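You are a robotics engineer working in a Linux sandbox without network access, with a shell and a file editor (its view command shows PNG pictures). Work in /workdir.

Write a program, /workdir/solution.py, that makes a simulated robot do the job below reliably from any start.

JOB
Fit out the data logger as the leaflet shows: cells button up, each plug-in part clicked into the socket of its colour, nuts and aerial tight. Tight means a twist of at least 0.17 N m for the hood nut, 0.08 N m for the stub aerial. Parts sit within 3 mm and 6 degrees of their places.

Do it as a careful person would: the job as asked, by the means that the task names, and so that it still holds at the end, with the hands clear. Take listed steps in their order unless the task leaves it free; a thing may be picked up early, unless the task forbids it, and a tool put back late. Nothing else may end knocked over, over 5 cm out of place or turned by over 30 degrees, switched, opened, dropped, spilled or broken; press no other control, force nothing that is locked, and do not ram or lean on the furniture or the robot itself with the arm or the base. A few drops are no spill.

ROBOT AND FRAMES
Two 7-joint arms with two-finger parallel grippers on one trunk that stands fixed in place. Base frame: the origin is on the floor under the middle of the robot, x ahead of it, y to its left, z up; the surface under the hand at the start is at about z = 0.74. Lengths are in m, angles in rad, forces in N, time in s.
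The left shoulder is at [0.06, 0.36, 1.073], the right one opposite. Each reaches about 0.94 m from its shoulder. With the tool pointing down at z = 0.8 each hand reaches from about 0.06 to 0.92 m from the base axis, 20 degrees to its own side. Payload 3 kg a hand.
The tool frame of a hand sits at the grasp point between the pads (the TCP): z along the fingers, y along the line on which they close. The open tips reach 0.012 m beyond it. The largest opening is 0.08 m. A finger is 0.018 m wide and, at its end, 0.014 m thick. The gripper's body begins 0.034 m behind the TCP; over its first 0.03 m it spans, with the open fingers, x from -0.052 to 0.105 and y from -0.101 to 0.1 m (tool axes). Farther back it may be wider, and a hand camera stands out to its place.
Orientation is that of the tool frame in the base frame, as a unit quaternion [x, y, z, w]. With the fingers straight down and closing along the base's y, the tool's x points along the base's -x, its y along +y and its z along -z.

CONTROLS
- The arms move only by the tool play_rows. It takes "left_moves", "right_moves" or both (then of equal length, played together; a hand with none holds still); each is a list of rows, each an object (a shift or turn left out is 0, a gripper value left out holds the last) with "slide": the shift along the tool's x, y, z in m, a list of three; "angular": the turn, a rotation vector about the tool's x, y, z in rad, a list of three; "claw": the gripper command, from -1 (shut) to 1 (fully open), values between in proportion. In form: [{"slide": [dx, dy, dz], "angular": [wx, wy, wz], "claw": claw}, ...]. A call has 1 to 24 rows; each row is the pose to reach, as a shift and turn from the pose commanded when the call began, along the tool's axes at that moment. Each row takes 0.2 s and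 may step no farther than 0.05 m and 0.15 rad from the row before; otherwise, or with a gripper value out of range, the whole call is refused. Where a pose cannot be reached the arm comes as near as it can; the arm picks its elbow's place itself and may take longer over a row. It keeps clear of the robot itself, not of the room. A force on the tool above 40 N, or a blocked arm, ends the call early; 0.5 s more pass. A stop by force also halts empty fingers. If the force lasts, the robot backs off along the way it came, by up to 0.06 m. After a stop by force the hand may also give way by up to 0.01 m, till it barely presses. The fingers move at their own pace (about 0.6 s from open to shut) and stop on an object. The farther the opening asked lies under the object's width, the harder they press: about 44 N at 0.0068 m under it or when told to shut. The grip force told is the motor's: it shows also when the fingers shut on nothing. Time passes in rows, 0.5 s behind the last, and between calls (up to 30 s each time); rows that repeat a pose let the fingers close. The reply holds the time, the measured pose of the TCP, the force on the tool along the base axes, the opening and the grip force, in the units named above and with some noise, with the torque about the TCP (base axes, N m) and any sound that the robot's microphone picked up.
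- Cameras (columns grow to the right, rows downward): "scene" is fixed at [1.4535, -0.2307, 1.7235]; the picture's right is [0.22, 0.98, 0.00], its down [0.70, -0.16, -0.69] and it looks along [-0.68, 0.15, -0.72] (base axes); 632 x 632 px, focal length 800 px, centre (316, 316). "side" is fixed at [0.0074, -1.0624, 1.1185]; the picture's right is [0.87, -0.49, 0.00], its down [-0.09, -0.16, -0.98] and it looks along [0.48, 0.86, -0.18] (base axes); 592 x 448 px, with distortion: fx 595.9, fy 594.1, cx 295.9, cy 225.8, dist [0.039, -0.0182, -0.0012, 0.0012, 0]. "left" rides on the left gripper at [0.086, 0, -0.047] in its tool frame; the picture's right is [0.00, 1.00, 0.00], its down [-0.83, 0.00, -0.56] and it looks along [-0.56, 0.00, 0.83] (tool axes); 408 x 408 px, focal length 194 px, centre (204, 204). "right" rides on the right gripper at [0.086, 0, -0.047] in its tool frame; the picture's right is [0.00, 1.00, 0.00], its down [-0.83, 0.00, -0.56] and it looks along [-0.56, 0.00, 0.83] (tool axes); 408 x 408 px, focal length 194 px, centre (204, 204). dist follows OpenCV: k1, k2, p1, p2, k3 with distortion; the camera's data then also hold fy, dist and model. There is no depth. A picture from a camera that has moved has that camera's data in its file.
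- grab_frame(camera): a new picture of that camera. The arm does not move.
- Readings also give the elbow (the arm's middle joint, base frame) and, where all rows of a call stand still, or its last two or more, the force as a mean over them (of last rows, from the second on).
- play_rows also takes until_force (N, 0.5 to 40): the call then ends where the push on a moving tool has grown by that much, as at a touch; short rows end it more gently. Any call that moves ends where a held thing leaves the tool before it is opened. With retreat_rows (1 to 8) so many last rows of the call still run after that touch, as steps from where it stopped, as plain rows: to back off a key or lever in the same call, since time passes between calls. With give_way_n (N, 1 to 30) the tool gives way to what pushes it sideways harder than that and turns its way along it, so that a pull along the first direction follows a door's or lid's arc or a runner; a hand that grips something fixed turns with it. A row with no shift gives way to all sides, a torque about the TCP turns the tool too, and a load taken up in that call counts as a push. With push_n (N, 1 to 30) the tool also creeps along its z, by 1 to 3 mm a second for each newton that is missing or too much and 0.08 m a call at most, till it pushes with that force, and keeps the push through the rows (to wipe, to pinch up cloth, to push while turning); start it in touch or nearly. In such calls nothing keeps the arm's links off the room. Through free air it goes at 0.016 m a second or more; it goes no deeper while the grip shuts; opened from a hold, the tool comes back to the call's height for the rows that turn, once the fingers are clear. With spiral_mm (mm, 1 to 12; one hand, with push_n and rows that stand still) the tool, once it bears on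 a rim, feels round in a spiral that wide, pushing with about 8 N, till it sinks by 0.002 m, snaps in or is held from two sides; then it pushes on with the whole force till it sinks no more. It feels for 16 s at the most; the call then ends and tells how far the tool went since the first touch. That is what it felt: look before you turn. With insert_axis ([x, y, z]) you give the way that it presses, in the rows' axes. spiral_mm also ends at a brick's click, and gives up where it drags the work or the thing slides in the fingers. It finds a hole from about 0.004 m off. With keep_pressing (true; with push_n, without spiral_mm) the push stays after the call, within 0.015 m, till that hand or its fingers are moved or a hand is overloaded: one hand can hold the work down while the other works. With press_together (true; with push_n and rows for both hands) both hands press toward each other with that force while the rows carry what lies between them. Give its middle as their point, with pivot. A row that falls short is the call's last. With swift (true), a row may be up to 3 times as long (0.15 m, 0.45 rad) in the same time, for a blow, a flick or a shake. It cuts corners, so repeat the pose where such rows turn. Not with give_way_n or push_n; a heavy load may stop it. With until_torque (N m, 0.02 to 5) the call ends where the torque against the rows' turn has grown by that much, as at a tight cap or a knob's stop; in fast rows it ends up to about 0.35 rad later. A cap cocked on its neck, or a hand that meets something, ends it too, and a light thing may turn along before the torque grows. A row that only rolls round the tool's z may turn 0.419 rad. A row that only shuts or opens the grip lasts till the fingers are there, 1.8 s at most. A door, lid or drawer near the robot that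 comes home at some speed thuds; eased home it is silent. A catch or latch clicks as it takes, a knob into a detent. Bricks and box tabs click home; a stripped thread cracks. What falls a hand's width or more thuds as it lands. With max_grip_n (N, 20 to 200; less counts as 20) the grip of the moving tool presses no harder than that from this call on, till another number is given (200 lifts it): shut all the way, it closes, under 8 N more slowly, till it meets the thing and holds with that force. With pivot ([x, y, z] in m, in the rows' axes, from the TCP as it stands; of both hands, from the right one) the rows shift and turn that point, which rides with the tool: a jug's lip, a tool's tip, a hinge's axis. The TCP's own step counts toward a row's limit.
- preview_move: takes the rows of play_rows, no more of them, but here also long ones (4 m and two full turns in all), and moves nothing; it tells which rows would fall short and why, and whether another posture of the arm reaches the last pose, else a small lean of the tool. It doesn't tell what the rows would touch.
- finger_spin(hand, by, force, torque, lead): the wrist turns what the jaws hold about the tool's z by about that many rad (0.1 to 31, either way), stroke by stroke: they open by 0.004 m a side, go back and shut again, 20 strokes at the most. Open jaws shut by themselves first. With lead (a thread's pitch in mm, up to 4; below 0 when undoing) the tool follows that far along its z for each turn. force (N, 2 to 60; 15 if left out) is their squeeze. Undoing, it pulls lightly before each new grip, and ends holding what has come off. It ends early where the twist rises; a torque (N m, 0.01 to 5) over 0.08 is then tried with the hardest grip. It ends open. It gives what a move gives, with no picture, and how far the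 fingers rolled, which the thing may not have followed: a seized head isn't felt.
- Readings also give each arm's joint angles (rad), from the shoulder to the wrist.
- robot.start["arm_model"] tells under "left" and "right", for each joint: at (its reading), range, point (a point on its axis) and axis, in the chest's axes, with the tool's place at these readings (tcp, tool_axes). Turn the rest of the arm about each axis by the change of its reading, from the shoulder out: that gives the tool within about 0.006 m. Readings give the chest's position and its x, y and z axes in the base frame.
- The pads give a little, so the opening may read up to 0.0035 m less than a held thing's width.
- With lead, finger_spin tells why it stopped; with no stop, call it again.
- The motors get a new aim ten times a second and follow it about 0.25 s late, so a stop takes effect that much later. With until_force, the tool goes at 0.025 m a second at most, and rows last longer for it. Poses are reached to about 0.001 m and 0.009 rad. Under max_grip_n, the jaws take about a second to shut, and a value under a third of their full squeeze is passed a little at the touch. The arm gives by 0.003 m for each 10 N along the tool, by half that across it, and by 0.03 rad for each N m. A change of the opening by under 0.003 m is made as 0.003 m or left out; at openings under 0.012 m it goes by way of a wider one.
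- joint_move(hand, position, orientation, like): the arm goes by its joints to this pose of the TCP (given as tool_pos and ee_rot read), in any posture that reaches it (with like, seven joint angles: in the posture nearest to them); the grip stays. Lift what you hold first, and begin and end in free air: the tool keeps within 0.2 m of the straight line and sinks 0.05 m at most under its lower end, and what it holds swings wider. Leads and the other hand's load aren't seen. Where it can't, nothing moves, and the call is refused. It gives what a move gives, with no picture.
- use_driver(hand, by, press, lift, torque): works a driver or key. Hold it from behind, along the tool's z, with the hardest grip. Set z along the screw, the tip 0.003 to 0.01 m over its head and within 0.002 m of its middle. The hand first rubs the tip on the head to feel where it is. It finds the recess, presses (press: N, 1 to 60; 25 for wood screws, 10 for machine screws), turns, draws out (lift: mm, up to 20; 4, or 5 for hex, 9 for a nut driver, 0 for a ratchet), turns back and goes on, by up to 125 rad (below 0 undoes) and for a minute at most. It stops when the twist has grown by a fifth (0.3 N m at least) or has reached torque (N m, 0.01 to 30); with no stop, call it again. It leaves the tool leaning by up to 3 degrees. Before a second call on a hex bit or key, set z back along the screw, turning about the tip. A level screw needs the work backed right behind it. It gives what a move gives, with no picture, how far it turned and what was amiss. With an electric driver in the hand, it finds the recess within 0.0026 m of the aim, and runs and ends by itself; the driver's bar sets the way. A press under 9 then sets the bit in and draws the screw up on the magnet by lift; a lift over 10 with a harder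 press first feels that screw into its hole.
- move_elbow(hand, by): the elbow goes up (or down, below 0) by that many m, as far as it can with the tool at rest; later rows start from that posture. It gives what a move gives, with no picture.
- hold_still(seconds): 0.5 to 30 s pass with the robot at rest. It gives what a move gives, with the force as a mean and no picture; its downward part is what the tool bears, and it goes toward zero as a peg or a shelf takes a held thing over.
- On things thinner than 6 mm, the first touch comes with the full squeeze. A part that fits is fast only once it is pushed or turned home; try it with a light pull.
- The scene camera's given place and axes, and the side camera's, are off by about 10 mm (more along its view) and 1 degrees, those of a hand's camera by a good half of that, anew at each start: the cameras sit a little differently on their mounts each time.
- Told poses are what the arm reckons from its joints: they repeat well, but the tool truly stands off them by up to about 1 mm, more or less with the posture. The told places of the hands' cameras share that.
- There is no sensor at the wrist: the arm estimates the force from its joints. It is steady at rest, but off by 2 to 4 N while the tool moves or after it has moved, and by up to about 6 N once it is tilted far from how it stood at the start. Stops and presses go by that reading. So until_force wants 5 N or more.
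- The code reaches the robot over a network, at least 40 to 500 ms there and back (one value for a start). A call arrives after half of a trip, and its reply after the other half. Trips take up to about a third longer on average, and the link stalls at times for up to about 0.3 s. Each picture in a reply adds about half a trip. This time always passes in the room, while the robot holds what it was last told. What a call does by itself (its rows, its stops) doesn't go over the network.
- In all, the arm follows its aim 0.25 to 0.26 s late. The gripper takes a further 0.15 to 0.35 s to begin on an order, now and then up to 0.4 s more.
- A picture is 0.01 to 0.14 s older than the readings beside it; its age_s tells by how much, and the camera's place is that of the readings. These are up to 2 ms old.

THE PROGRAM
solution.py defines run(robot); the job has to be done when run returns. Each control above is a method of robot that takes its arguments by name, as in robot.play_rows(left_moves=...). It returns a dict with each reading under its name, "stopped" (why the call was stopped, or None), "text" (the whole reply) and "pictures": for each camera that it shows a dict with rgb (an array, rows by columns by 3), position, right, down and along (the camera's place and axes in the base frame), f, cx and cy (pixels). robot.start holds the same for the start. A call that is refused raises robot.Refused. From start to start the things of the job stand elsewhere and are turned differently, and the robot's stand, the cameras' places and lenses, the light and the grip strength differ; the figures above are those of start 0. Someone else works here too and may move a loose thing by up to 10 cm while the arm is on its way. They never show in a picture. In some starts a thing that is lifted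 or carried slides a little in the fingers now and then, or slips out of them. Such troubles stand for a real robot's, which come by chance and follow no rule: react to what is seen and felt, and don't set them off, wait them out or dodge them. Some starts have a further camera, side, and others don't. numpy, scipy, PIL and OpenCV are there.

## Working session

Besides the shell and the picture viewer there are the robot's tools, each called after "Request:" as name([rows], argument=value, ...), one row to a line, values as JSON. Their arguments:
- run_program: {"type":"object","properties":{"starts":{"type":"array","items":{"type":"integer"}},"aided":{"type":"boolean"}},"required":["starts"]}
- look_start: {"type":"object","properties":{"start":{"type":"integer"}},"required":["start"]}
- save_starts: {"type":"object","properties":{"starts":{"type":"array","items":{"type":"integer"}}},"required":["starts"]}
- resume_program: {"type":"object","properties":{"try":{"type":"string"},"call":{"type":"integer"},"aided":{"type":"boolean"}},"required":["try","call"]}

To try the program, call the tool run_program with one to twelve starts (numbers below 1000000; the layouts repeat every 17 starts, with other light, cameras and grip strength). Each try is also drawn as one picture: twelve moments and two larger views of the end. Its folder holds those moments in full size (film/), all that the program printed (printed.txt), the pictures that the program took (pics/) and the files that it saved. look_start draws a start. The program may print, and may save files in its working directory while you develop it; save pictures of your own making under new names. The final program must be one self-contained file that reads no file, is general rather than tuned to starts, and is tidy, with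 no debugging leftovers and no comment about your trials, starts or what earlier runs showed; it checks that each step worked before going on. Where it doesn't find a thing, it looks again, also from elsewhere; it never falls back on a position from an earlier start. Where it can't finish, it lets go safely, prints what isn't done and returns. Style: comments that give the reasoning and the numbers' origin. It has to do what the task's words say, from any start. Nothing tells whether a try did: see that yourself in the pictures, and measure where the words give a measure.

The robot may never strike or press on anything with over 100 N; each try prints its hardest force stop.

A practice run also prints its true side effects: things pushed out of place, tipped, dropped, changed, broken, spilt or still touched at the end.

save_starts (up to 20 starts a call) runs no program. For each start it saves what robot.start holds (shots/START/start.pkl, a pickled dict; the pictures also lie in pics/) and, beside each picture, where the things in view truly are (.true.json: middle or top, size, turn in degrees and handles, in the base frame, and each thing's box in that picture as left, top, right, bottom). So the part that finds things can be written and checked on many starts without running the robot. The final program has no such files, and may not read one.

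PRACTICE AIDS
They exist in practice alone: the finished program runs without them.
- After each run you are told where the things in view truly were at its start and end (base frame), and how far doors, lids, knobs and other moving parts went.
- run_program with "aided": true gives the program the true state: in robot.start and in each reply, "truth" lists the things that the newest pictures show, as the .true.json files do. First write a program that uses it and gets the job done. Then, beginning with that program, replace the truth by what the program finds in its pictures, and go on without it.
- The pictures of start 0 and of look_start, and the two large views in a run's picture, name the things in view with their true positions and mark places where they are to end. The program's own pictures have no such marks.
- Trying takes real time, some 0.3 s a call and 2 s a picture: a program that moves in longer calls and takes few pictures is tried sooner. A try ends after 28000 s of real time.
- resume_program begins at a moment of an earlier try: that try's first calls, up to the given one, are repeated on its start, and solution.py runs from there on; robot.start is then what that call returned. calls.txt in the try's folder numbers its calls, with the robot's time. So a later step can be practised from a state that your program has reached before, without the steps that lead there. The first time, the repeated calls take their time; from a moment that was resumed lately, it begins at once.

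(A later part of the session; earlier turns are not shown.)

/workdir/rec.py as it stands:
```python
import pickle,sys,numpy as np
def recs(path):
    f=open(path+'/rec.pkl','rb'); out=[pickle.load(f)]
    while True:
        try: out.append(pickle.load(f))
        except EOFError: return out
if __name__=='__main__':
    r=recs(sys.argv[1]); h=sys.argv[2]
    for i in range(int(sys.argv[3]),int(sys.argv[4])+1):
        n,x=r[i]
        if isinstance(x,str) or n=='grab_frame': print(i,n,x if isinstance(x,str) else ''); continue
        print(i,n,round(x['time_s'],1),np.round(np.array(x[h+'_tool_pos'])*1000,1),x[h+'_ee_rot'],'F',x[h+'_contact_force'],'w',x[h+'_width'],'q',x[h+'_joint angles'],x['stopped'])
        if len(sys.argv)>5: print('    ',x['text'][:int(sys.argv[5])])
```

```bash
cd /workdir && cat src/h_plans.py
```

```text
# ---------------------------------------------------------------- planning grasps

MARGINS = np.array([1.5, 3, 5, 10]) * MM
# What a plan is charged for clearing none, one, ... or all of the margins.
CROWDING = (np.inf, 3, 1, 0.3, 0)
EXCHANGE = np.array([0.42, 0.0, 0.87])   # between the shoulders, where both wrists move freely


@lru_cache(maxsize=None)
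def hand_points(opening):
    """Points over the front and sides of the hand, at an opening in whole millimetres."""
    solids = hand_shape(10 * opening).solids + HAND_BACK.solids
    skin = [row[:3] for solid in solids
            for row in solid.skin(3 * MM if solid.radius < 20 * MM else 8 * MM) if row[5] > -0.5]
    return np.vstack([skin, *(solid.corners for solid in solids)])


def hand_at(pose, opening):
    return carry(pose, hand_points(round(opening / MM)))


class Room:
    """Where a hand may go: everything on the table, grown by each of MARGINS.

    Hands come and go straight up and down, so a pose that is clear has a clear way to it.
    """

    def __init__(self, kit, things, failures=()):
        pieces = pieces_of([*things, Thing(SURROUNDINGS, kit)])
        self.failures = failures
        self.maps = [HeightMap(kit, pieces, margin) for margin in MARGINS]

    def crowding(self, points):
        cleared = itertools.takewhile(lambda heights: heights.air(points) > 1 * MM, self.maps)
        return CROWDING[len(list(cleared))]

    def lift(self, points):
        """How far the points have to rise to be well clear; below 0 if they are."""
        return 8 * MM - self.maps[-1].air(points)

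    def distrust(self, hand):
        """What a grasp is charged for failed ones along its line or just like it; one may be chance."""
        likeness = sum(int(distance(hand, failed) < 15 * MM and abs(hand[:3, 1] @ failed[:3, 1]) > 0.9)
                       + is_near(hand, failed, 25 * MM) for failed in self.failures)
        return 1.5 * max(0, likeness - 2)


def awkwardness(arm, pose):
    """What a pose costs an arm: turning its wrist far, and reaching into the other's side."""
    across = -arm.side * pose[1, 3]
    joints = arm.solve(pose) if across < 0.27 and pose[2, 3] < HIGHEST - 20 * MM else None
    # A pose at the end of a joint's range leaves nothing for the way there.
    if joints is None or min(*(joints - arm.lowest), *(arm.highest - joints)) < 0.05:
        return np.inf
    return 0.15 * abs(joints[6] + 0.4) + 6 * max(0, across - 0.05) + max(0, 1.1 - joints[3])


class Grasp:
    """A way to take hold of a part; hold is the part's pose in the tool frame afterwards.

    The fingers may close by the slack further than the width: the pads give, and a round part or
    the tip of a long one sinks into their groove.
    """

    def __init__(self, part, pose, width, opening, hold, cost, slack=None):
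        self.part, self.pose, self.hold, self.cost = part, pose, hold, cost
        self.width, self.opening, self.slack = width, opening, slack or max(4 * MM, 0.12 * width)


def clears(part, hand, opening, width, room):
    """Whether the open hand stays off the part as it comes down, and then closes on nothing else."""
    if room.crowding(hand_at(hand, width)) == np.inf:
        return False
    back, corners = inverse(part.pose), part.shape.corners
    for height in (0, 6 * MM, 14 * MM):
        points = hand_at(back @ shift(z=height) @ hand, opening)
        points = points[np.all((points > corners.min(0) - MM) & (points < corners.max(0) + MM), 1)]
        if len(points) and part.shape.gap(points).min() < 0.7 * MM:
            return False
    return True


def closings(part, widths):
    """The part's axes that pads can close along, if it were turned so; with the width there."""
    pose, kind = part.pose, part.kind
    if not kind.is_round:
        spins = [pose]
    elif abs(pose[2, 2]) > 0.95:
        spins = [pose @ spin(angle * Z) for angle in np.arange(0, 180, 15) * DEG]
    else:
        level = unit(np.cross(Z, pose[:3, 2]))
        spins = [frame(pose[:3, 3], np.transpose([level, np.cross(pose[:3, 2], level), pose[:3, 2]]))]
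    for spun, index, sign in itertools.product(spins, range(3), (1, -1)):
        if widths[index] and abs(spun[2, index]) < 0.72:
            yield spun, sign * spun[:3, index], widths[index]


def closing_hand(closing, pitch, roll=0.0):
    """The axes of a downward hand that closes along a direction, leaning by so much."""
    return turn((heading(closing) - 90 * DEG) * Z) @ turn(pitch * Y) @ turn(roll * X) @ DOWN


def fine_choices(kind, role):
    """Small variations of a grasp, cheapest first: (cost, the part's place between the pads, play)."""
    # How far beyond the TCP the part lies: best in the pads' groove, but the tips must clear the floor.
    if kind.is_large:
        depths = {0: 0, 1.5: 0.5, 3: 1, 4.5: 2}
    else:
        depths = {0: 0, 1.5: 0.5} if role == "fit" else {3: 0, 5.5: 0.1, 7.4: 0.3, 9: 2}
    sideways = (0, 4, -4, 7, -7) if role == "move" and not kind.is_large else (0,)
    return sorted(((charge + abs(aside) / 7 + 0.7 * (play < 9), np.array([aside, 0, depth]) * MM, play * MM)
                   for (depth, charge), aside, play in itertools.product(depths.items(), sideways, (9, 5))),
                  key=lambda choice: choice[0])


def grasps(part, role, room):
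    """The grasps in a role that the room leaves free."""
    kind, choices = part.kind, fine_choices(part.kind, role)
    if role == "fit" and part.pose[2, 2] < np.cos((35 if kind.is_large else 10) * DEG):
        return
    # Leaning gives reach and room. The camera keeps the hand from leaning far to its side, and a
    # lean across the jaws turns the part with it, which only the board may need.
    pitches = (0, 15, -15, 30, -25, 40) if role != "fit" or kind.is_large else (0,)
    rolls = (0, 5, -5, 10, -10) if kind is BOARD else (0,)
    for point, widths in kind.holds[role]:
        for (pose, closing, width), pitch, roll in itertools.product(closings(part, widths), pitches, rolls):
            axes = closing_hand(closing, pitch * DEG, roll * DEG)
            # The pads square a small part up as they close; with a large one the hand leans along.
            if kind.is_large:
                axes = swing(closing * (1, 1, 0), closing) @ axes
            squared = axes.T @ swing(closing, axes[:, 1]) @ pose[:3, :3]
            axis, best = squared[:, 2], None
            if role == "give" and axis[2] < -0.3:
                continue
            # A hand that closes on the foot must pass the wider body above it.
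            widest = width + 4 * MM * (role == "give" and not kind.is_round)
            for cost, at, play in choices:
                cost += abs(pitch) / 30 + abs(roll) / 5 + 8 * abs(point[1]) + 0.5 * (width == widths[2])
                if best and cost >= best.cost:
                    break
                if role == "give":
                    at = at + axis * (FINGER_HALF * abs(axis[0]) + FINGER_REACH * max(axis[2], 0) - at @ axis)
                hand, opening = frame(carry(pose, point) - axes @ at, axes), widest + play
                cost += room.crowding(hand_at(hand, opening)) if opening <= WIDEST else np.inf
                if cost < (best.cost if best else np.inf) and clears(part, hand, opening, width, room):
                    best = Grasp(part, hand, width, opening, frame(at - squared @ point, squared), cost)
            if best:
                yield best


def odd_grasps(part, room):
    """Grasps on whatever stands free of a part that is hemmed in, found by trying at random."""
    points, normals = carry(part.pose, part.shape.skin[0]), part.shape.skin[1] @ part.pose[:3, :3].T
    for index in CHANCE.choice(np.flatnonzero(abs(normals[:, 2]) < 0.72), 6000):
        skew, pitch, roll = CHANCE.normal(size=3) * (10, 20, 12) * DEG
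        axes = closing_hand(turn(skew * Z) @ normals[index] * CHANCE.choice((1, -1)), pitch, roll)
        local = (points - points[index]) @ axes + CHANCE.uniform((-9, 0, 0), (9, 0, 9)) * MM
        between = np.flatnonzero((abs(local[:, 0]) < FINGER_HALF) & (abs(local[:, 2] - 2 * MM) < 8 * MM))
        across = local[between, 1]
        touches = [between[across > across.max() - MM], between[across < across.min() + MM]]
        front, back = (local[touch].mean(0) for touch in touches)
        facings = [normals[touch].mean(0) @ axes * sign for touch, sign in zip(touches, (1, -1))]
        # Friction holds where the two touches face each other to within about 25 degrees.
        slant = max(angle_between(direction, Y) for direction in (*facings, front - back))
        width = across.max() - across.min()
        opening, centre = width + CHANCE.choice((5, 9)) * MM, (front + back) / 2
        if slant > 25 * DEG or width < 5 * MM or opening > WIDEST:
            continue
        hand = frame(points[index] + axes @ (centre * Y - local[index]), axes)
        hold = inverse(hand) @ part.pose
        lever = np.linalg.norm(carry(hold, part.shape.middle) - centre * (1, 0, 1))
        cost = (np.hypot(pitch, roll) / (30 * DEG) + slant / (10 * DEG) + lever / (10 * MM)
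                + max(0, centre[2] / MM - 6) + abs(centre[0]) / (5 * MM) + 0.7 * (opening < width + 7 * MM)
                + room.crowding(hand_at(hand, opening)))
        if cost < np.inf and clears(part, hand, opening, width, room):
            yield Grasp(part, hand, width, opening, hold, cost, slack=width - 4 * MM)


def seatings(kind, seat):
    """The poses in which a part sits rightly in its seat."""
    step = 15 if kind.is_round else 360 if kind is BOARD else 180
    return [seat @ spin(angle * DEG * Z) for angle in range(0, 360, step)]


def placing(arm, kind, hold, width, seat, room):
    """The cheapest way for a hand with this hold to seat its part: (cost, the part's pose)."""
    options = [(room.crowding(hand_at(pose @ inverse(hold), width + 6 * MM)), pose)
               for pose in seatings(kind, seat)]
    options = [(cost + awkwardness(arm, pose @ inverse(hold)), pose) for cost, pose in options if cost < np.inf]
    return min(options, key=lambda option: option[0], default=(np.inf, None))


def hands_gap(giver_opening, relative, taker_opening):
    """The least gap between the hands while the taker comes in along its fingers."""
    points = np.vstack([hand_at(relative @ shift(z=-back * MM), taker_opening) for back in (0, 12, 30)])
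    points = points[np.linalg.norm(points, axis=1) < 0.17]
    return min(hand_shape(10 * round(giver_opening / MM)).gap(points).min(), HAND_BACK.gap(points).min())


class Handover:
    """Where the giver offers a part, and the grasp with which the taker takes it there."""

    def __init__(self, offer, grasp):
        self.offer, self.grasp = offer, grasp


def handover(giver, kind, hold, width, seat, room):
    """Plans how a part held by its foot passes to the other hand; None if it can't."""
    taker, best = giver.rig.other(giver), None
    point, widths = kind.holds["fit"][0]
    firm = widths.max()
    for angle in np.arange(0, 360, 90 if kind.is_round else 180) * DEG:
        taken = inverse(frame(point, turn(angle * Z) @ DOWN))
        relative = hold @ inverse(taken)
        gap = hands_gap(width, relative, firm + 12 * MM)
        if gap < 2.5 * MM:
            continue
        cost = 1 + max(0, 6 - gap / MM) / 4 + placing(taker, kind, taken, firm, seat, room)[0]
        # The hands point toward each other along y, and as far downward as they can.
        level = swing(Z - relative[:3, 2], -giver.side * Y)
        options = [turn(roll * Y) @ level for roll in np.arange(0, 360, 15) * DEG]
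        for axes in sorted(options, key=lambda axes: axes[2] @ (Z + relative[:3, 2] - 0.1 * X))[:8]:
            offer = frame(EXCHANGE, axes)
            # What could roll off the table after a fall is passed as low as the wrists allow.
            if kind in (CELL, CANISTER):
                offer[2, 3] += 0.2 * min(0, max(axes[2, 2], axes[2] @ relative[:3, 2]))
            points = np.vstack([hand_at(offer, width), hand_at(offer @ relative, firm)])
            # The hands come and go sideways.
            offer[2, 3] += max(0, *(room.lift(points + 35 * MM * k * Y) + 5 * MM for k in range(-4, 5)))
            total = cost + awkwardness(giver, offer) + awkwardness(taker, offer @ relative)
            if total < (best.grasp.cost if best else np.inf):
                best = Handover(offer, Grasp(None, offer @ relative, firm, firm + 12 * MM, taken, total))
                break
    return best


class Plan:
    """Which arm takes a part, how, and what for.

    The role is to "fit" it, to "give" it to the other hand, to "move" it to a better place, or to
    "free" it for that by an odd grasp. A plan without an arm stands for there being none.
    """

    def __init__(self, arm=None, grasp=None, role=None, cost=np.inf):
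        self.arm, self.grasp, self.role, self.cost = arm, grasp, role, cost


def sequel(arm, grasp, role, seat, room):
    """What it costs to bring the part from this grasp into its seat."""
    task = arm, grasp.part.kind, grasp.hold, grasp.width, seat, room
    if role == "give":
        passing = handover(*task)
        return passing.grasp.cost if passing else np.inf
    return placing(*task)[0] if role == "fit" else 0


def best_plan(arms, part, roles, room, seat):
    """The cheapest plan for a part; roles maps each that may be used to what is charged for it."""
    best = Plan()
    for role, charge in roles.items():
        if charge >= best.cost:
            continue
        options, sequels = odd_grasps(part, room) if role == "free" else grasps(part, role, room), {}
        for grasp, arm in itertools.product(sorted(options, key=lambda grasp: grasp.cost), arms):
            if charge + grasp.cost >= best.cost:
                break
            cost = charge + grasp.cost + awkwardness(arm, grasp.pose) + room.distrust(grasp.pose)
            # Holds that are nearly the same have the same sequel.
            key = arm, np.round(grasp.hold[:3] / (0.05, 0.05, 0.05, 4 * MM)).astype(int).tobytes()
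            if cost < best.cost and key not in sequels:
                sequels[key] = sequel(arm, grasp, role, seat, room)
            if cost + sequels.get(key, 0) < best.cost:
                best = Plan(arm, grasp, role, cost + sequels[key])
    return best


def parking(arm, kit, room):
    """The hand's pose to put its part down: in front of the mat, clear of the rest, in both arms' reach."""
    kind, hold, table = arm.held.kind, arm.hold, kit[2, 3] - MAT_THICKNESS
    ring = np.array([35 * MM * turn(angle * Z) @ X for angle in np.arange(0, 360, 45) * DEG] + [np.zeros(3)])
    spots = sorted(((kit[0, 3] - back, y, 0) for back in (0.19, 0.24, 0.29) for y in np.arange(-0.18, 0.23, 0.03)),
                   key=lambda spot: np.hypot(spot[0] - 0.46, spot[1] - 0.05))
    as_held = frame(axes=DOWN @ hold[:3, :3])
    for attitude, allowance in ((levelled(kind, as_held), 8 * MM), (as_held, 20 * MM)):
        # The board keeps its way round. A lying part is best taken again with its head to the front left.
        lead, wish = (X, 0) if abs(attitude[2, 2]) > 0.7 else (Z, 45 * DEG)
        first = wish - heading(attitude[:3, :3] @ lead)
        underside = carry(attitude, kind.shape.corners)[:, 2].min()
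        lowest = min(underside, hand_at(attitude @ inverse(hold), arm.width + 10 * MM)[:, 2].min())
        if underside - lowest > allowance:   # the hand would touch down first, and the part fall
            continue
        for spot, more in itertools.product(spots, (0, 30, -30, 60, -60, 90, -90, 135, -135, 180)):
            pose = shift(z=table - lowest) @ frame(spot) @ spin((first + more * DEG) * Z) @ attitude
            hand, around = pose @ inverse(hold), carry(pose, kind.shape.bulk) + ring[:, None]
            if (room.maps[0].under(around).max() < table + 2 * MM and awkwardness(arm, hand) < np.inf
                    and room.crowding(hand_at(shift(z=3 * MM) @ hand, arm.width + 10 * MM)) < 1):
                return hand
    raise Trouble(f"there is no free place for the {kind.name}")
```

```bash
cd /workdir && cat src/i_shop.py devwrap.py
```

```text
# ---------------------------------------------------------------- the workplace

class Step:
    """One part to fit: its seat in its host's frame (mm), and how far above that it first may touch."""

    def __init__(self, kind, host, place, entry, yaw=0, name=None):
        self.kind, self.host, self.entry, self.name = kind, host, entry * MM, name or kind.name
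        self.seat = frame(np.array(place) * MM, turn(yaw * DEG * Z))
        self.clicks = host is BOARD


# In the leaflet's order. The base's floor is 8 mm high, its rails 20 mm, the hood's top 73 mm.
STEPS = ([Step(CELL, None, (*at, 34), 14, name=f"cell {i + 1}") for i, at in enumerate(CUPS)]
         + [Step(CANISTER, None, (*RING, 26), 11), Step(BOARD, None, (-32, 0, 20), 6)]
         + [Step(kind, BOARD, (SOCKET_X, SOCKETS[kind.colour][0],
                               SOCKET_TOP - TONGUE - kind.shape.corners[:, 2].min() / MM), TONGUE, 90)
            for kind in PLUGS + MODULES]
         + [Step(HOOD, None, (0, 0, 8), 15)]
         + [Step(NUT, None, (*at, 83.5), 12, name=f"nut {i + 1}") for i, at in enumerate(STUDS)]
         + [Step(AERIAL, HOOD, (0, 0, 82.4 + 33), 10)])


class Workshop:
    """What the robot knows of the table, and how it looks and moves there."""

    def __init__(self, robot):
        self.rig = Rig(robot)
        self.arms = self.rig.arms
        self.base = None
        self.loose, self.fitted = [], []
        self.gone = []       # parts that have left their places and are yet to be looked for
        self.phantoms = []   # parts that proved not to be where they seemed
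        self.failures = []   # the hand's poses in grasps that have failed

    @property
    def kit(self):
        return self.base.pose

    @property
    def open_steps(self):
        return [step for step in STEPS if not any(part.step is step for part in self.fitted)]

    def things(self, without=()):
        """Everything that is known to stand on the table."""
        fixed = [Thing(shape, self.kit) for shape in (HOLDERS, RACK, LEAFLET)]
        return [thing for thing in [self.base, *fixed, *self.fitted, *self.loose] if thing not in without]

    def room(self, without=()):
        return Room(self.kit, self.things(without) + self.gone, self.failures)

    def search(self, views, sought=(), also=()):
        if not views:
            raise Trouble("no hand can look there")
        known = self.things(sought)
        for index, part in enumerate(self.fitted):
            if part.kind is HOOD and part in known:   # what it covers explains nothing in a picture
                known = self.things([*sought, self.base, *self.fitted[:index]])
        floors = [carry(self.kit, solid.corners) for solid in BASE.solids[:1] + RACK.solids]
        floors += [part.pieces()[0] for part in known if isinstance(part, Part) and part.kind.is_large]
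        return Search(views, self.kit, known + list(also), HeightMap(self.kit, floors))

    # ------------------------------------------------------------ moving

    def travel(self, arm, goal, opening=None):
        """Takes a hand to the goal, after sending the other aside if that may be in the way."""
        other = self.rig.other(arm)
        nearest = max(other.side * arm.pose[1, 3], other.side * goal[1, 3])
        # A hand is 0.2 m wide, and its forearm needs room too.
        if not other.held and other.side * other.pose[1, 3] < min(nearest + 0.36, 0.45):
            self.rest(other)
        self.carry_over(arm, goal, opening)

    def carry_over(self, arm, goal, opening=None):
        """Swings to the goal; failing that, by a detour or higher up."""
        upright = hand_pose(goal[:3, 3] + (0, 0.05 * arm.side, 0.05), lean_and_yaw(goal)[1])
        for detour, spare in ((None, 0), (upright, 0), (self.rest_pose(arm), 0), (None, 0.04), (None, 0.09)):
            if detour is not None:
                with suppress(NoWay):
                    self.hop(arm, detour)
            with suppress(NoWay):
                return self.hop(arm, goal, opening, spare)
        raise NoWay(f"the {arm.name} arm finds no way to its goal")

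    def hop(self, arm, goal, opening=None, spare=0.0):
        """Goes up, across and down to the goal, high enough to clear everything on the way."""
        first, last = self.route(arm, goal, opening, spare)
        if distance(first, arm.pose) > 1 * MM:
            arm.move(first)
        if opening is not None:
            arm.open(opening)
        if not is_near(last, arm.pose, 2 * MM):
            arm.swing_to(last)
        if distance(last, goal) > 1 * MM:
            arm.feel_to(goal)

    def route(self, arm, goal, opening, spare):
        """The ends of a swing, so high above the hand and the goal that its whole arc is clear."""
        ends, room, shares = [arm.pose, goal], self.room(), np.linspace(0, 1, 40)
        points = hand_at(np.eye(4), max(arm.width, opening or 0))
        if arm.held:
            points = np.vstack([points, carry(arm.hold, arm.held.shape.bulk)])
        for _ in range(8):
            first, last = (arm.solve(end) for end in ends)
            if last is None:
                break
            postures = np.linspace(arm.read("joint angles") if first is None else first, last, len(shares))
            poses = [arm.forward(joints)[0] for joints in postures]
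            # Where the arm's present posture stands in for the first end's, that lies higher.
            higher = (ends[0][2, 3] - poses[0][2, 3]) * (1 - shares) * (first is None)
            lifts = np.array([room.lift(carry(pose, points)) for pose in poses]) + spare - higher
            if max(pose[2, 3] for pose in poses + ends) > max(HIGHEST, arm.pose[2, 3] + 10 * MM):
                break
            if lifts.max() < 0:
                return ends
            # Each end rises by what is missing near it.
            ends = [shift(z=np.max((lifts + 4 * MM) * np.minimum(2 * near, 1), initial=0)) @ end
                    for end, near in zip(ends, (1 - shares, shares))]
        raise NoWay(f"the {arm.name} arm has no clear way")

    @staticmethod
    def rest_pose(arm):
        return hand_pose((0.34, 0.47 * arm.side, 1.0))

    def rest(self, arm):
        self.carry_over(arm, self.rest_pose(arm), None if arm.held else WIDEST)

    # ------------------------------------------------------------ looking

    def look(self, arm):
        self.rig.call("hold_still", seconds=0.5)   # the arm is still settling when a move returns
        return View(arm, self.rig.robot.grab_frame(camera=arm.name)["pictures"][arm.name])

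    def view_of(self, arm, target, eye, yaw=None):
        """Looks at the target from the eye, or from an easier place; gives one view or none."""
        room = self.room()
        yaws = np.arange(-180, 180, 30) * DEG if yaw is None else [yaw]
        now = arm.wound_yaw(arm.pose)
        easier = arm.shoulder + 0.4 * unit((eye - arm.shoulder) * (1, 1, 0)) - 0.03 * Z - eye
        for retreat in np.arange(0, min(np.linalg.norm(easier), 0.3), 0.03):
            options = []
            for turned, pitch in itertools.product(yaws, np.array([30, 15, 0, -15, -30]) * DEG):
                pose = hand_pose((0, 0, 0), turned, pitch)
                pose[:3, 3] = eye + retreat * unit(easier) - (pose @ arm.mount)[:3, 3]
                x, y, depth = carry(inverse(pose @ arm.mount), target)
                # The fingers fill the picture from 0.3 of the focal length below its middle.
                if abs(x) < 0.65 * depth and -0.7 * depth < y < 0.12 * depth:
                    cost = np.hypot(x, y + 0.2 * depth) / depth + abs(pitch) + abs(arm.wound_yaw(pose) - now)
                    options.append((cost, pose))
            for _, pose in sorted(options, key=lambda option: option[0]):
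                if room.lift(hand_at(pose, WIDEST)) < -8 * MM and awkwardness(arm, pose) < np.inf:
                    with suppress(NoWay):
                        self.travel(arm, pose, WIDEST)
                        return [self.look(arm)]
                    break
        return []

    def look_round(self, part, scale=1.0):
        """Views of a part's place from three sides, at so many times the nearest useful distance."""
        target = carry(part.pose, part.kind.sign.middle)
        arm, scale = self.arms[int(target[1] < 0)], scale + 0.6 * part.kind.is_large
        return [view for offset in ((-0.06, 0.06, 0.125), (0.03, 0, 0.135), (-0.06, -0.06, 0.125))
                for view in self.view_of(arm, target, target + scale * np.array(offset))]

    def tour(self, arm, stops, jitter):
        """Views of places given in the kit's frame."""
        targets = [carry(self.kit, (x + jitter, y + jitter, 0)) for x, y in stops]
        return [view for target in targets
                for view in self.view_of(arm, target, target + (-0.08 + 2 * jitter, 0, 0.23), 0)]

    def find_base(self):
        """Finds the base roughly: from where the hands are, or else from above other places."""
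        for place in (None, (0.55, 0.25), (0.55, 0.45), (0.4, 0.15), (0.65, 0.35)):
            for arm in self.arms:
                if place:
                    arm.swing_to(hand_pose((place[0], arm.side * place[1], 1.07), pitch=10 * DEG))
                match, pose = rough_kit(self.look(arm))
                if match > BASE_MATCH:
                    self.base = Thing(BASE, pose)
                    return
        raise Trouble("the logger's base is nowhere to be seen")

    def calibrate(self, arm):
        """Finds how the camera truly sits on the hand, from views of the base with the wrist turned."""
        for height in (0.22, 0.25, 0.28):
            views, middle = [], self.base.place
            for yaw in np.array([-100, -50, 50, 0]) * DEG * arm.side:
                views += self.view_of(arm, middle, middle + height * Z - 0.07 * turn(yaw * Z) @ X, yaw)
            if len(views) >= 3:
                rough_mount(arm, views)
                match, pose = max(map(rough_kit, views), key=lambda found: found[0])
                base = Thing(BASE, pose)
                if match > BASE_MATCH and fit_mount(arm, base, views) < 0.6:   # a right fit leaves 0.3 px
                    self.base = base
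                    return views
        raise Trouble(f"the {arm.name} camera can't be calibrated")

    def missing(self):
        """The kinds of the parts that are still to fit and not known to be anywhere."""
        kinds = [step.kind for step in self.open_steps]
        for part in self.loose + [arm.held for arm in self.arms if arm.held]:
            kinds.remove(part.kind)
        return kinds

    def gather(self, views, middle, reach):
        """Books the missing parts that show in the views; a faint one has to pass a closer look."""
        for _ in range(4):
            if not self.missing():
                return
            found = self.search(views).find(self.missing(), middle, reach, self.phantoms)
            if not found:
                return
            self.loose += found
            for part in found:
                if part.quality < 0.28:
                    self.inspect(part)

    def survey(self, views=()):
        """Looks all over the table for the missing parts; then farther round, and from elsewhere."""
        left, right = self.arms
        views = list(views)
        for jitter in (0, 0.04, -0.04):
            if not self.missing():
                return
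            views += self.tour(left, [(0.05, 0.3), (-0.05, 0.24), (0.1, 0.03), (-0.17, 0.05)], jitter)
            views += self.tour(right, [(-0.13, -0.18), (0.02, -0.18), (0.17, -0.2), (0.17, -0.36),
                                       (0.02, -0.37), (-0.13, -0.37)], jitter)
            if jitter:
                views += self.tour(right, [(-0.27, -0.4), (-0.27, -0.18), (0, -0.04)], jitter)
                views += self.tour(left, [(0, 0.1), (-0.27, 0.1), (-0.22, 0.3)], jitter)
            self.gather(views, carry(self.kit, (-0.04, -0.04, 0)), (0.33, 0.49))
            views = views[-6:]
        if self.missing():
            self.phantoms.clear()   # one of them may have been there after all

    def seek_gone(self):
        """Looks for each part that has gone round the place where it would have landed."""
        while self.gone:
            part = self.gone[0]
            air = HeightMap(self.kit, pieces_of(self.things())).air(carry(part.pose, part.shape.bulk))
            part.pose = shift(z=-max(air, 0)) @ part.pose
            views = self.look_round(part, 1.7)
            self.gone.remove(part)
            self.gather(views, part.place, 0.15)

    def inspect(self, part):
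        """Takes a close look at a part and its neighbours. Gives the views; none if it is not there."""
        views, target = self.look_round(part), carry(part.pose, part.kind.sign.middle)
        near = [part] + [other for other in self.loose if other is not part and not other.kind.is_large
                         and distance(other.pose, part.pose) < 70 * MM]
        found, seen = self.search(views, near).find([other.kind for other in near], target, 90 * MM), []
        for other, new in sorted(itertools.product(near, found), key=lambda two: distance(two[0].pose, two[1].pose)):
            if new.kind is other.kind and other not in seen and new not in seen:
                other.pose, other.quality = new.pose, new.quality
                seen += [other, new]
        # A part in a cup or a socket is mostly hidden, which only tracking allows for.
        if part in seen or self.search(views, [part]).track(part, 2, 3) > 1.5 * presence(part.kind):
            return views
        self.loose.remove(part)
        self.phantoms.append(Part(part.kind, part.pose))
        return []


# ================= development harness (not part of the final program)
import pickle, time as _time, traceback, os
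np.set_printoptions(precision=1, suppress=True, linewidth=200)
class _D: robot=None; truth=None; log=None; calls=0; job=None; pics=0; t=0; rec=[]
def L(*a): print(f'[{_D.t:6.1f} c{_D.calls} p{_D.pics}]',*a,file=_D.log,flush=True)
_KN={'lithium cell':CELL,'desiccant canister':CANISTER,'blade fuse':MODULES[2],'memory module':MODULES[1],'radio module':MODULES[0],'hood nut':NUT,'circuit board':BOARD,'logger hood':HOOD}
def _err(p):
    if not _D.truth or not hasattr(p,'kind'): return ''
    c=[t for t in _D.truth if _KN.get(t['name']) is p.kind or (t['name']=='terminal plug' and p.kind in PLUGS)]
    if not c: return ''
    mid=carry(p.pose,p.shape.middle); t=min(c,key=lambda t:np.linalg.norm(t['centre']-mid))
    return f" ERR {(mid-t['centre'])*1000} tilt {angle_between(p.pose[:3,2],Z)/DEG:.0f}/{t['tilt']}"
def _d6(d): return np.r_[d[:3]*1000,d[3:]/DEG]
class _Proxy:
    def __init__(s,r): s._r=r; s.start=r.start; s.Refused=r.Refused
    def __getattr__(s,n):
        f=getattr(s._r,n)
        def g(**k):
            _D.calls+=1
            try: r=f(**k)
            except s._r.Refused as e: L('REFUSED',n,str(e)[:300]); L('   args',k); pickle.dump((n,str(e)),_D.recf); raise
            rr={a:b for a,b in r.items() if a not in('pictures',)}
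            if n=='grab_frame':
                _D.pics+=1; _D.truth=r.get('truth')
                rr['pictures']={c:{**p,'rgb':cv2.imencode('.png',np.asarray(p['rgb']))[1]} for c,p in r['pictures'].items() if c==k['camera']}
            else: _D.t=r['time_s']
            _D.rec.append((n,rr)); pickle.dump((n,rr),_D.recf); _D.recf.flush()
            extra=[l for l in r['text'].split('\n') if any(w in l for w in('heard','went since','rolled','felt','short','note'))]
            opts={a:b for a,b in k.items() if not a.endswith('_moves') and a not in('seconds','camera','max_grip_n','insert_axis','position','orientation','like')}
            if r['stopped'] or extra or (opts and list(opts) not in(['until_force'],['hand'])):
                h=k.get('hand') or ('left' if 'left_moves' in k else 'right')
                L('   call',n,opts,'->',r['stopped'],extra,np.array(r[h+'_tool_pos'])*1000,'F',r[h+'_contact_force'],'w',r[h+'_width'])
            return r
        return g
def _wrap(cls,name,after=None,before=None):
    f=getattr(cls,name)
    def g(self,*a,**k):
        pre=before(self,*a,**k) if before else None
        try: r=f(self,*a,**k)
        except Trouble as e:
            if not getattr(e,'seen',0): e.seen=1; L('TROUBLE in',name,':',e)
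            raise
        if after: after(self,r,pre,*a,**k)
        return r
    setattr(cls,name,g)
def _pl(p):
    if p.arm is None: return 'NONE'
    g=p.grasp; l,y=lean_and_yaw(g.pose)
    return f'{g.part.name} {p.arm.name} {p.role} cost {p.cost:.1f}/{g.cost:.1f} yaw {y/DEG:.0f} lean {np.linalg.norm(l)/DEG:.0f} w {g.width*1000:.0f}/{g.opening*1000:.0f} at {g.pose[:3,3]*1000}'
def _pp(p): return f'{p.name} {p.place*1000} q {getattr(p,"quality",0):.2f}{_err(p)}'
_wrap(Search,'track',lambda s,r,pre,p,sh,tu,axes=np.eye(3):L('   track',p.name,'moved',_d6(np.kron(np.eye(2),axes).T@difference(p.pose,pre)),f'q {p.quality:.2f}',_err(p)),lambda s,p,*a,**k:p.pose)
_wrap(Workshop,'inspect',lambda s,r,pre,p:L('  inspect',len(r),_pp(p),'moved',round(distance(pre,p.pose)*1000,1)),lambda s,p:p.pose)
_wrap(Workshop,'survey',lambda s,r,pre,*a:pre and L('  survey missing',[k.name for k in s.missing()]),lambda s,*a:s.missing())
_wrap(Search,'find',lambda s,r,pre,k,m,reach,ph=None:ph is not None and [L('  found',len(r),'of',len(k),'in',len(s.views),'views')]+[L('     ' if len(k)>5 else '  +',_pp(p)) for p in r])
_wrap(Workshop,'calibrate',lambda s,r,pre,a:L('  calibrate',a.name,len(r),difference(a.mount,a.told_mount)*1000,s.base.place*1000))
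_wrap(Job,'pick',None,lambda s,a,g,v:L('  pick',_pl(_D.plans.get(id(g)))))
_D.plans={}
_wrap(Job,'plan',lambda s,r,pre,*a:_D.plans.__setitem__(id(r.grasp),r))
_wrap(Job,'hand_over',lambda s,r,pre,*a:L('  handed over w',r.width))
_wrap(Job,'park',lambda s,r,pre,a:L('  parked',_pp(s.loose[-1])))
_wrap(Arm,'push',lambda a,r,pre,g,f:L('  push: before',pre,'after',(a.pose-g)[:3,3]*1000,'click' if a.rig.clicks>_D.clicks else ''),lambda a,g,f:(a.pose-g)[:3,3]*1000)
_wrap(Job,'insert',lambda s,r,pre,a,st,g:L('  inserted',r,(a.pose-g)[:3,3]*1000),lambda s,a,st,g:setattr(_D,'clicks',s.rig.clicks))
_wrap(Job,'confirm',lambda s,r,pre,st:L('  FITTED',st.name))
for _n in('fit','tighten','fetch','drive_home','recheck'): _wrap(Job,_n)
_wrap(Arm,'jiggle',lambda a,r,pre:L('  jiggle moved',(a.pose-pre)[:3,3]*1000),lambda a:a.pose)
for _n in('travel','seek_gone'): _wrap(Workshop,_n)
_KINDS=[s.kind for s in STEPS]; _D.clicks=0
def _snap(j):
    L('STEP',j.todo[0].name,f'cpu {_time.process_time():.0f}'); _D.job=j
    if j.seating: return
    st=dict(base=j.base.pose,loose=[(_KINDS.index(p.kind),p.pose,p.moves) for p in j.loose],fitted=[(_KINDS.index(p.kind),p.pose,0) for p in j.fitted],steps=[STEPS.index(p.step) for p in j.fitted],
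            arms=[{k:v for k,v in a.__dict__.items() if k not in('rig','held')} for a in j.arms],calls=_D.calls,reading={k:v for k,v in j.rig.reading.items() if k!='pictures'})
    pickle.dump(st,open(f'state{_D.calls:04}.pkl','wb'))
_wrap(Job,'advance',None,_snap)
def _restore(robot,st):
    j=Job.__new__(Job); j.rig=Rig.__new__(Rig); j.rig.robot=robot; j.rig.reading=st['reading']; j.arms=j.rig.arms=[Arm.__new__(Arm) for _ in range(2)]
    for a,d in zip(j.arms,st['arms']): a.__dict__.update(d); a.rig=j.rig; a.held=None
    j.base=Thing(BASE,st['base']); j.doubted=j.seating=None; j.gone=[]; j.phantoms=[]; j.failures=[]; j.rig.clicks=0
    def mk(i,p,m): q=Part(_KINDS[i],p); q.moves=m; return q
    j.loose=[mk(*x) for x in st['loose']]; j.fitted=[mk(*x) for x in st['fitted']]; j.jolted=False
    for p,i in zip(j.fitted,st.get('steps',range(17))): p.step=STEPS[i]
    return j
# development: a step that fails four times is skipped, so that one try shows more
def _persist(self,action):
    bad=0; shaken=False
    for _ in range(14):
        try:
            if shaken: self.let_go(); self.seek_gone(); self.survey(); shaken=False
            if action(): return
        except Trouble as trouble:
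            if not getattr(trouble,'seen',0): L('TROUBLE',trouble)
            self.gone+=[trouble.gone] if trouble.gone else []
            self.jolted|=isinstance(trouble,Fall); bad+=1; shaken=True; _D.bad+='left the fingers' not in str(trouble)
            if bad==4 or _D.bad>9 or 'to be seen' in str(trouble): break
    L('SKIPPED',self.todo[0].name); print('SKIPPED',self.todo[0].name)
    if _D.bad>9 or self.todo[0].kind in (BOARD,HOOD) or action!=self.advance: raise Trouble('dev stop')
    self.let_go(); self.gone.clear()
    k=self.todo[0].kind; step=self.todo[0]
    if self.seating: self.seating=None
    elif k not in self.missing():
        p=[p for p in self.loose if p.kind is k][0]; self.loose.remove(p); self.fitted.append(p); p.step=step
    else: self.fitted.append(Part(k,shift(2,2,0))); self.fitted[-1].step=step
_D.bad=0
Job.persist=_persist
# development: lets go of a carried part on purpose, to practise the recovery. drops.json: {start: {step name: share of the last swing}}
_D.drops={}; _D.aiming=False
_aim=Job.aim
def _aim2(self,arm,step):
    _D.aiming=step.name
    try: return _aim(self,arm,step)
    finally: _D.aiming=None
Job.aim=_aim2
_swing=Arm.swing_to
def _swing2(self,goal):
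    if self.held and _D.aiming in _D.drops:
        t=_D.drops.pop(_D.aiming); q=self.solve(self.pose)
        q=self.read('joint angles') if q is None else q
        _swing(self,self.forward(q+t*(self.solve(goal)-q))[0]); L('  TEST DROP',self.held.name,self.pose[:3,3]*1000)
        self.rig.robot.play_rows(**{self.name+'_moves':[{'claw':min(1,2*(self.width+0.008)/WIDEST-1)},{},{}]})
        self.play([{'claw':-1}])
    _swing(self,goal)
Arm.swing_to=_swing2
_ch=Job.check_hold
def _ch2(self,arm,views,also=()):
    if also and arm.held.kind in (CELL,CANISTER) and _D.drops.get('handover',0)>0:
        _D.drops['handover']-=1; L('  TEST DROP',arm.held.name,arm.pose[:3,3]*1000)
        self.rig.robot.play_rows(**{arm.name+'_moves':[{'claw':min(1,2*(arm.width+0.008)/WIDEST-1)},{},{}]})
        arm.play([{'claw':-1}])
    return _ch(self,arm,views,also)
Job.check_hold=_ch2
_run=run
def run(robot):
    import json,re
    _D.log=open('log.txt','w'); _D.recf=open('rec.pkl','wb')
    pickle.dump({k:v for k,v in robot.start.items()},_D.recf)
    n=re.findall(r'start(\d+)',os.getcwd())[-1]
    if os.path.exists('/workdir/drops.json'): _D.drops=json.load(open('/workdir/drops.json')).get(n,{})
    robot=_Proxy(robot)
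    try:
        if robot.start.get('time_s',1)>0:
            st=pickle.load(open('/workdir/resume.pkl','rb')); _D.calls=st['calls']; j=_restore(robot,st)
            j.rig.call('hold_still',seconds=0.5)
            if os.path.exists('/workdir/hook.py'): exec(open('/workdir/hook.py').read(),dict(globals(),j=j))
            else:
                try:
                    while j.todo: j.persist(j.advance)
                except Trouble as e: print('gave up',e)
                j.clear_hands()
        else: _run(robot)
    except BaseException:
        L(traceback.format_exc()); print('CRASH',traceback.format_exc()[-300:])
    L('END',f'cpu {_time.process_time():.0f}')
```

```bash
cd /workdir && cat lib.py t11.py t18.py t22.py lg.sh; ls runs
```

```text
# offline helpers: loads src/*.py into this namespace
import glob,pickle,time,sys
for _f in sorted(glob.glob('/workdir/src/*.py')): exec(compile(open(_f).read(),_f,'exec'))
np.set_printoptions(precision=2,suppress=True,linewidth=170)
def load(path):
    kit,start,log=pickle.load(open(path+'/log.pkl','rb'))
    class Rb: pass
    Rb.start=start; rig=Rig(Rb); out=[]
    for tag,h,r,s in log:
        rig.reading=s; a=rig.arms[h=='right']; v=View(a,r['pictures'][h]); v.tag=tag; v.truth=r.get('truth'); v.raw=r['pictures'][h]['rgb']; out.append(v)
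    return kit,rig,out
def draw(v,things,sc=3,crop=None,flip=True):
    im=cv2.resize(v.raw[:,:,::-1],None,fx=sc,fy=sc,interpolation=cv2.INTER_CUBIC).copy()
    for t in things:
        i,_=t.shape.visible_edges(carry(inverse(t.pose),v.eye))
        for p in v.project(carry(t.pose,t.shape.points[i])):
            if abs(p).max()<2000: cv2.circle(im,tuple(np.round((p+0.5)*sc-0.5).astype(int)),1 if sc>2.5 else 0,(0,255,0),-1)
    if crop is not None:
        c=v.project(crop[0]); r=crop[1]*v.f/np.linalg.norm(crop[0]-v.eye)
        im=cv2.getRectSubPix(im,(int(2*r*sc),int(2*r*sc)),tuple(np.clip(c,0,407)*sc))
    return im[::-1,::-1] if flip else im
def tile(ims,cols,size,name='v/a.png',tags=None):
    o=[]
    for i,im in enumerate(ims):
        k=min(size/im.shape[1],size/im.shape[0]); r=cv2.resize(im,None,fx=k,fy=k,interpolation=cv2.INTER_AREA if k<1 else cv2.INTER_LINEAR)[:size,:size]
        if r.ndim==2: r=np.dstack([r]*3)
        c=np.zeros((size,size,3),np.uint8); c[:r.shape[0],:r.shape[1]]=r
        if tags: cv2.putText(c,str(tags[i]),(3,14),0,0.45,(0,255,255),1)
        o.append(c)
    while len(o)%cols: o.append(o[0]*0)
    cv2.imwrite('/workdir/'+name,np.vstack([np.hstack(o[i:i+cols]) for i in range(0,len(o),cols)]))
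def calibrated(n,run='009'):
    import os
    kit,rig,vs=load(f'/workdir/runs/{run}_start{n}')
    f=f'/workdir/v/cal_{run}_{n}.pkl'
    if not os.path.exists(f):
        out=[]
        for a in rig.arms:
            mine=[v for v in vs if v.arm is a and v.tag in('start','base','hood','survey')]
            bv=[v for v in mine if v.tag=='base']
            rough_mount(a,mine); base=Thing(BASE,max([rough_kit(v) for v in bv],key=lambda f:f[0])[1])
            print(fit_mount(a,base,bv)); out.append((a.mount,base.pose))
        pickle.dump(out,open(f,'wb'))
    out=pickle.load(open(f,'rb'))
    for a,o in zip(rig.arms,out): a.mount=o[0]
    rig.kit=out[0][1]
    return kit,rig,vs
KN={'lithium cell':CELL,'desiccant canister':CANISTER,'blade fuse':MODULES[2],'memory module':MODULES[1],'radio module':MODULES[0],'hood nut':NUT,'circuit board':BOARD,'logger hood':HOOD}
def truths(truth):
    out=[];k=3
    for t in truth:
        if t['name']=='terminal plug': out.append((PLUGS[k],t)); k-=1
        elif t['name'] in KN: out.append((KN[t['name']],t))
    return out
def compare(p,truth):
    c=[t for k,t in truths(truth) if k is p.kind]
    if not c: return f'{p.name[:8]:8} {p.pose[:3,3]*1000} tilt {angle_between(p.pose[:3,2],Z)/DEG:.0f}'
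    mid=carry(p.pose,p.shape.middle)
    t=min(c,key=lambda t:np.linalg.norm(t['centre']-mid))
    dy=(heading(p.pose[:,0])/DEG-t['yaw']+90)%180-90
    return f"{p.name[:8]:8} {(mid-t['centre'])*1000} tilt {angle_between(p.pose[:3,2],Z)/DEG:.0f}/{t['tilt']} dyaw {dy:.0f}"
def errors(p,truth):
    c=[t for k,t in truths(truth) if k is p.kind]
    if not c: return None
    mid=carry(p.pose,p.shape.middle)
    t=min(c,key=lambda t:np.linalg.norm(t['centre']-mid))
    tilt=angle_between(p.pose[:3,2],Z)/DEG
    return np.linalg.norm(mid-t['centre'])*1000,abs(tilt-t['tilt'])
def show(p,truth,lim=(2.5,9)):
    e=errors(p,truth)
    if e is None or e[0]>lim[0] or e[1]>lim[1] or p.quality<0.3: print('   ',compare(p,truth),round(p.quality,2))
from rec import recs
def replay(path,upto=10**9):
    """views of a dev run, by call number; mounts from the first state file"""
    import os
    r=recs(path)
    class Rb: start=r[0]
    rig=Rig(Rb); st=pickle.load(open(sorted(glob.glob(path+'/state*.pkl'))[0],'rb'))
    for a,d in zip(rig.arms,st['arms']): a.mount=d['mount']; a.light=d['light']
    out={}
    for i,(n,x) in enumerate(r[1:upto+1],1):
        if isinstance(x,str): continue
        if n=='grab_frame':
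            (h,p),=x['pictures'].items(); p={**p,'rgb':cv2.imdecode(p['rgb'],1)}
            v=View(rig.arms[h=='right'],p); v.raw=p['rgb']; v.truth=x.get('truth'); v.call=i; out[i]=v
        else: rig.reading=x
    rig.kit=st['base']
    return rig,out
def state(path,call):
    f=[f for f in sorted(glob.glob(path+'/state*.pkl')) if int(f[-8:-4])<=call][-1]
    st=pickle.load(open(f,'rb')); K=[s.kind for s in STEPS]
    w=Job.__new__(Job); w.base=Thing(BASE,st['base']); w.gone=[]; w.phantoms=[]; w.failures=[]; w.seating=w.doubted=None
    def mk(i,p,m): q=Part(K[i],p); q.moves=m; return q
    w.loose=[mk(*x[:3]) for x in st['loose']]; w.fitted=[mk(*x[:3]) for x in st['fitted']]; w.jolted=False
    for p,i in zip(w.fitted,st.get('steps',range(17))): p.step=STEPS[i]
    return w
from lib import *
def setup(path,call):
    r=recs(path); w=state(path,call)
    class Rb: start=r[0]
    w.rig=Rig(Rb); w.arms=w.rig.arms
    st=pickle.load(open(sorted(glob.glob(path+'/state*.pkl'))[0],'rb'))
    for a,d in zip(w.arms,st['arms']): a.mount=d['mount']; a.light=d['light']
    w.rig.reading=[x for n,x in r[1:call+1] if n!='grab_frame' and not isinstance(x,str)][-1]
    return w
def arc(a,goal):
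    q0,q1=a.read('joint angles'),a.solve(goal); P=np.array([a.forward(q)[0][:3,3] for q in np.linspace(q0,q1,30)])
    d=unit(P[-1]-P[0]); off=(P-P[0])-np.outer((P-P[0])@d,d)
    print('goal',goal[:3,3]*1000,lean_and_yaw(goal),'\n',q0,q1,'dev',np.linalg.norm(off,axis=1).max(),'sink',min(P[0,2],P[-1,2])-P[:,2].min())
if __name__=='__main__':
    w=setup('runs/014_start2',506); R=w.arms[1]
    w.travel=lambda a,g,o=None: arc(a,g); w.look=lambda a:None
    w.tour(R,[(-0.27,-0.18)],0.04)
    w=setup('runs/014_start9',240); R=w.arms[1]
    w2=state('runs/014_start9',360)
    for p in w2.loose:
        if p.kind.is_large: print(p.name,p.pose)
    part=[p for p in w.loose if p.kind is CANISTER][0]; w.loose.remove(part)
    hold=inverse(R.pose)@shift(z=0.051)@part.pose
    h=handover(R,CANISTER,hold,R.width,w.seat_of(w.todo[0])[1],w.room()); arc(R,h.offer)
    w=setup('runs/014_start9',92); R=w.arms[1]
    def tr(a,g,o=None):
        arc(a,g); print(w.room().lift(hand_at(g,WIDEST)),[a.solve(shift(z=z)@g) for z in (0.02,0.05,0.1)])
    w.travel=tr; w.look=lambda a:None
    t=np.array([0.765,-0.125,0.775]); w.view_of(R,t,t+(0.03,0,0.135))
from lib import *
import re,tr
ALL=[s.kind for s in STEPS]
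for path in sys.argv[1:]:
    path='runs/'+path
    c=[int(re.search(r' c(\d+) ',l)[1]) for l in open(path+'/log.txt') if 'survey missing' in l][0]
    rig,vs=replay(path,c); w=state(path,10**4); w.loose=[]; w.fitted=[]; w.arms=rig.arms
    views=list(vs.values())[1:19]; truth=rig.robot.start['truth']
    t0=time.time(); found=w.search(views).find(ALL,carry(w.kit,(-0.04,-0.04,0)),(0.33,0.49))
    print(path,len(views),'found',len(found),round(time.time()-t0,1))
    for p in found:
        if p.kind.is_large: print('   ',p.name,round(p.quality,2),errors(p,truth))
        else: show(p,truth)
from tj import *
# plans for all cells, the canister, the hood and the board in every layout
n=int(sys.argv[1]); J=truth_job(n); out=[]
for step in STEPS:
    if step.kind in (CELL,CANISTER,HOOD,BOARD):
        parts=J.candidates(step.kind); t0=time.time(); plans=[J.plan(p,step) for p in parts]; pl=min(plans,key=lambda p:p.cost); part=parts[plans.index(pl)]
        if pl.role!='fit' or pl.cost>2:
            s=f'{n} {step.name[:8]} {desc(pl)} {time.time()-t0:.1f}s'
            if pl.role=='give':
                h=handover(pl.arm,step.kind,pl.grasp.hold,pl.grasp.width,J.seat_of(step)[1],J.room([part])); s+=f' | offer {(h.offer[:3,3]-J.kit[:3,3])*1000} z-axes {h.offer[:3,2]} {h.grasp.pose[:3,2]} cost {h.grasp.cost:.1f}'
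            out.append(s)
    else:
        c=[p for p in J.loose if p.kind is step.kind]
        if not c: continue
        part=c[0]
    J.loose.remove(part); part.pose=J.seat_of(step)[1]; part.step=step; J.fitted.append(part)
print('\n'.join(out))
#!/bin/bash
# lg.sh RUN START [from-call] [lines]: log without the survey lists
grep -v '^\[[^]]*\]       [a-z]' runs/$1_start$2/log.txt | awk -v c=${3:-0} '{ if (match($0,/ c[0-9]+ /)) n=substr($0,RSTART+2,RLENGTH-3)+0; if (n>=c) print }' | sed 's/  */ /g; s/hand out of reach, approached as far as the arm can//' | cut -c1-${W:-230} | head -${4:-60}
002_start0
003_start0
004_start0
005_start0
006_start0
007_start0
008_start0
009_start11
009_start14
009_start2
009_start4
009_start7
009_start9
010_start2
010_start9
011_start9
012_start2
012_start5
012_start9
013_start2
014_start2
014_start5
014_start9
015_start0
015_start12
015_start13
015_start2
015_start5
015_start9
016_start1
016_start10
016_start11
016_start12
016_start4
016_start6
016_start7
016_start8
017_start0
017_start12
018_start17
018_start19
018_start20
018_start22
018_start26
018_start30
018_start31
018_start32
```

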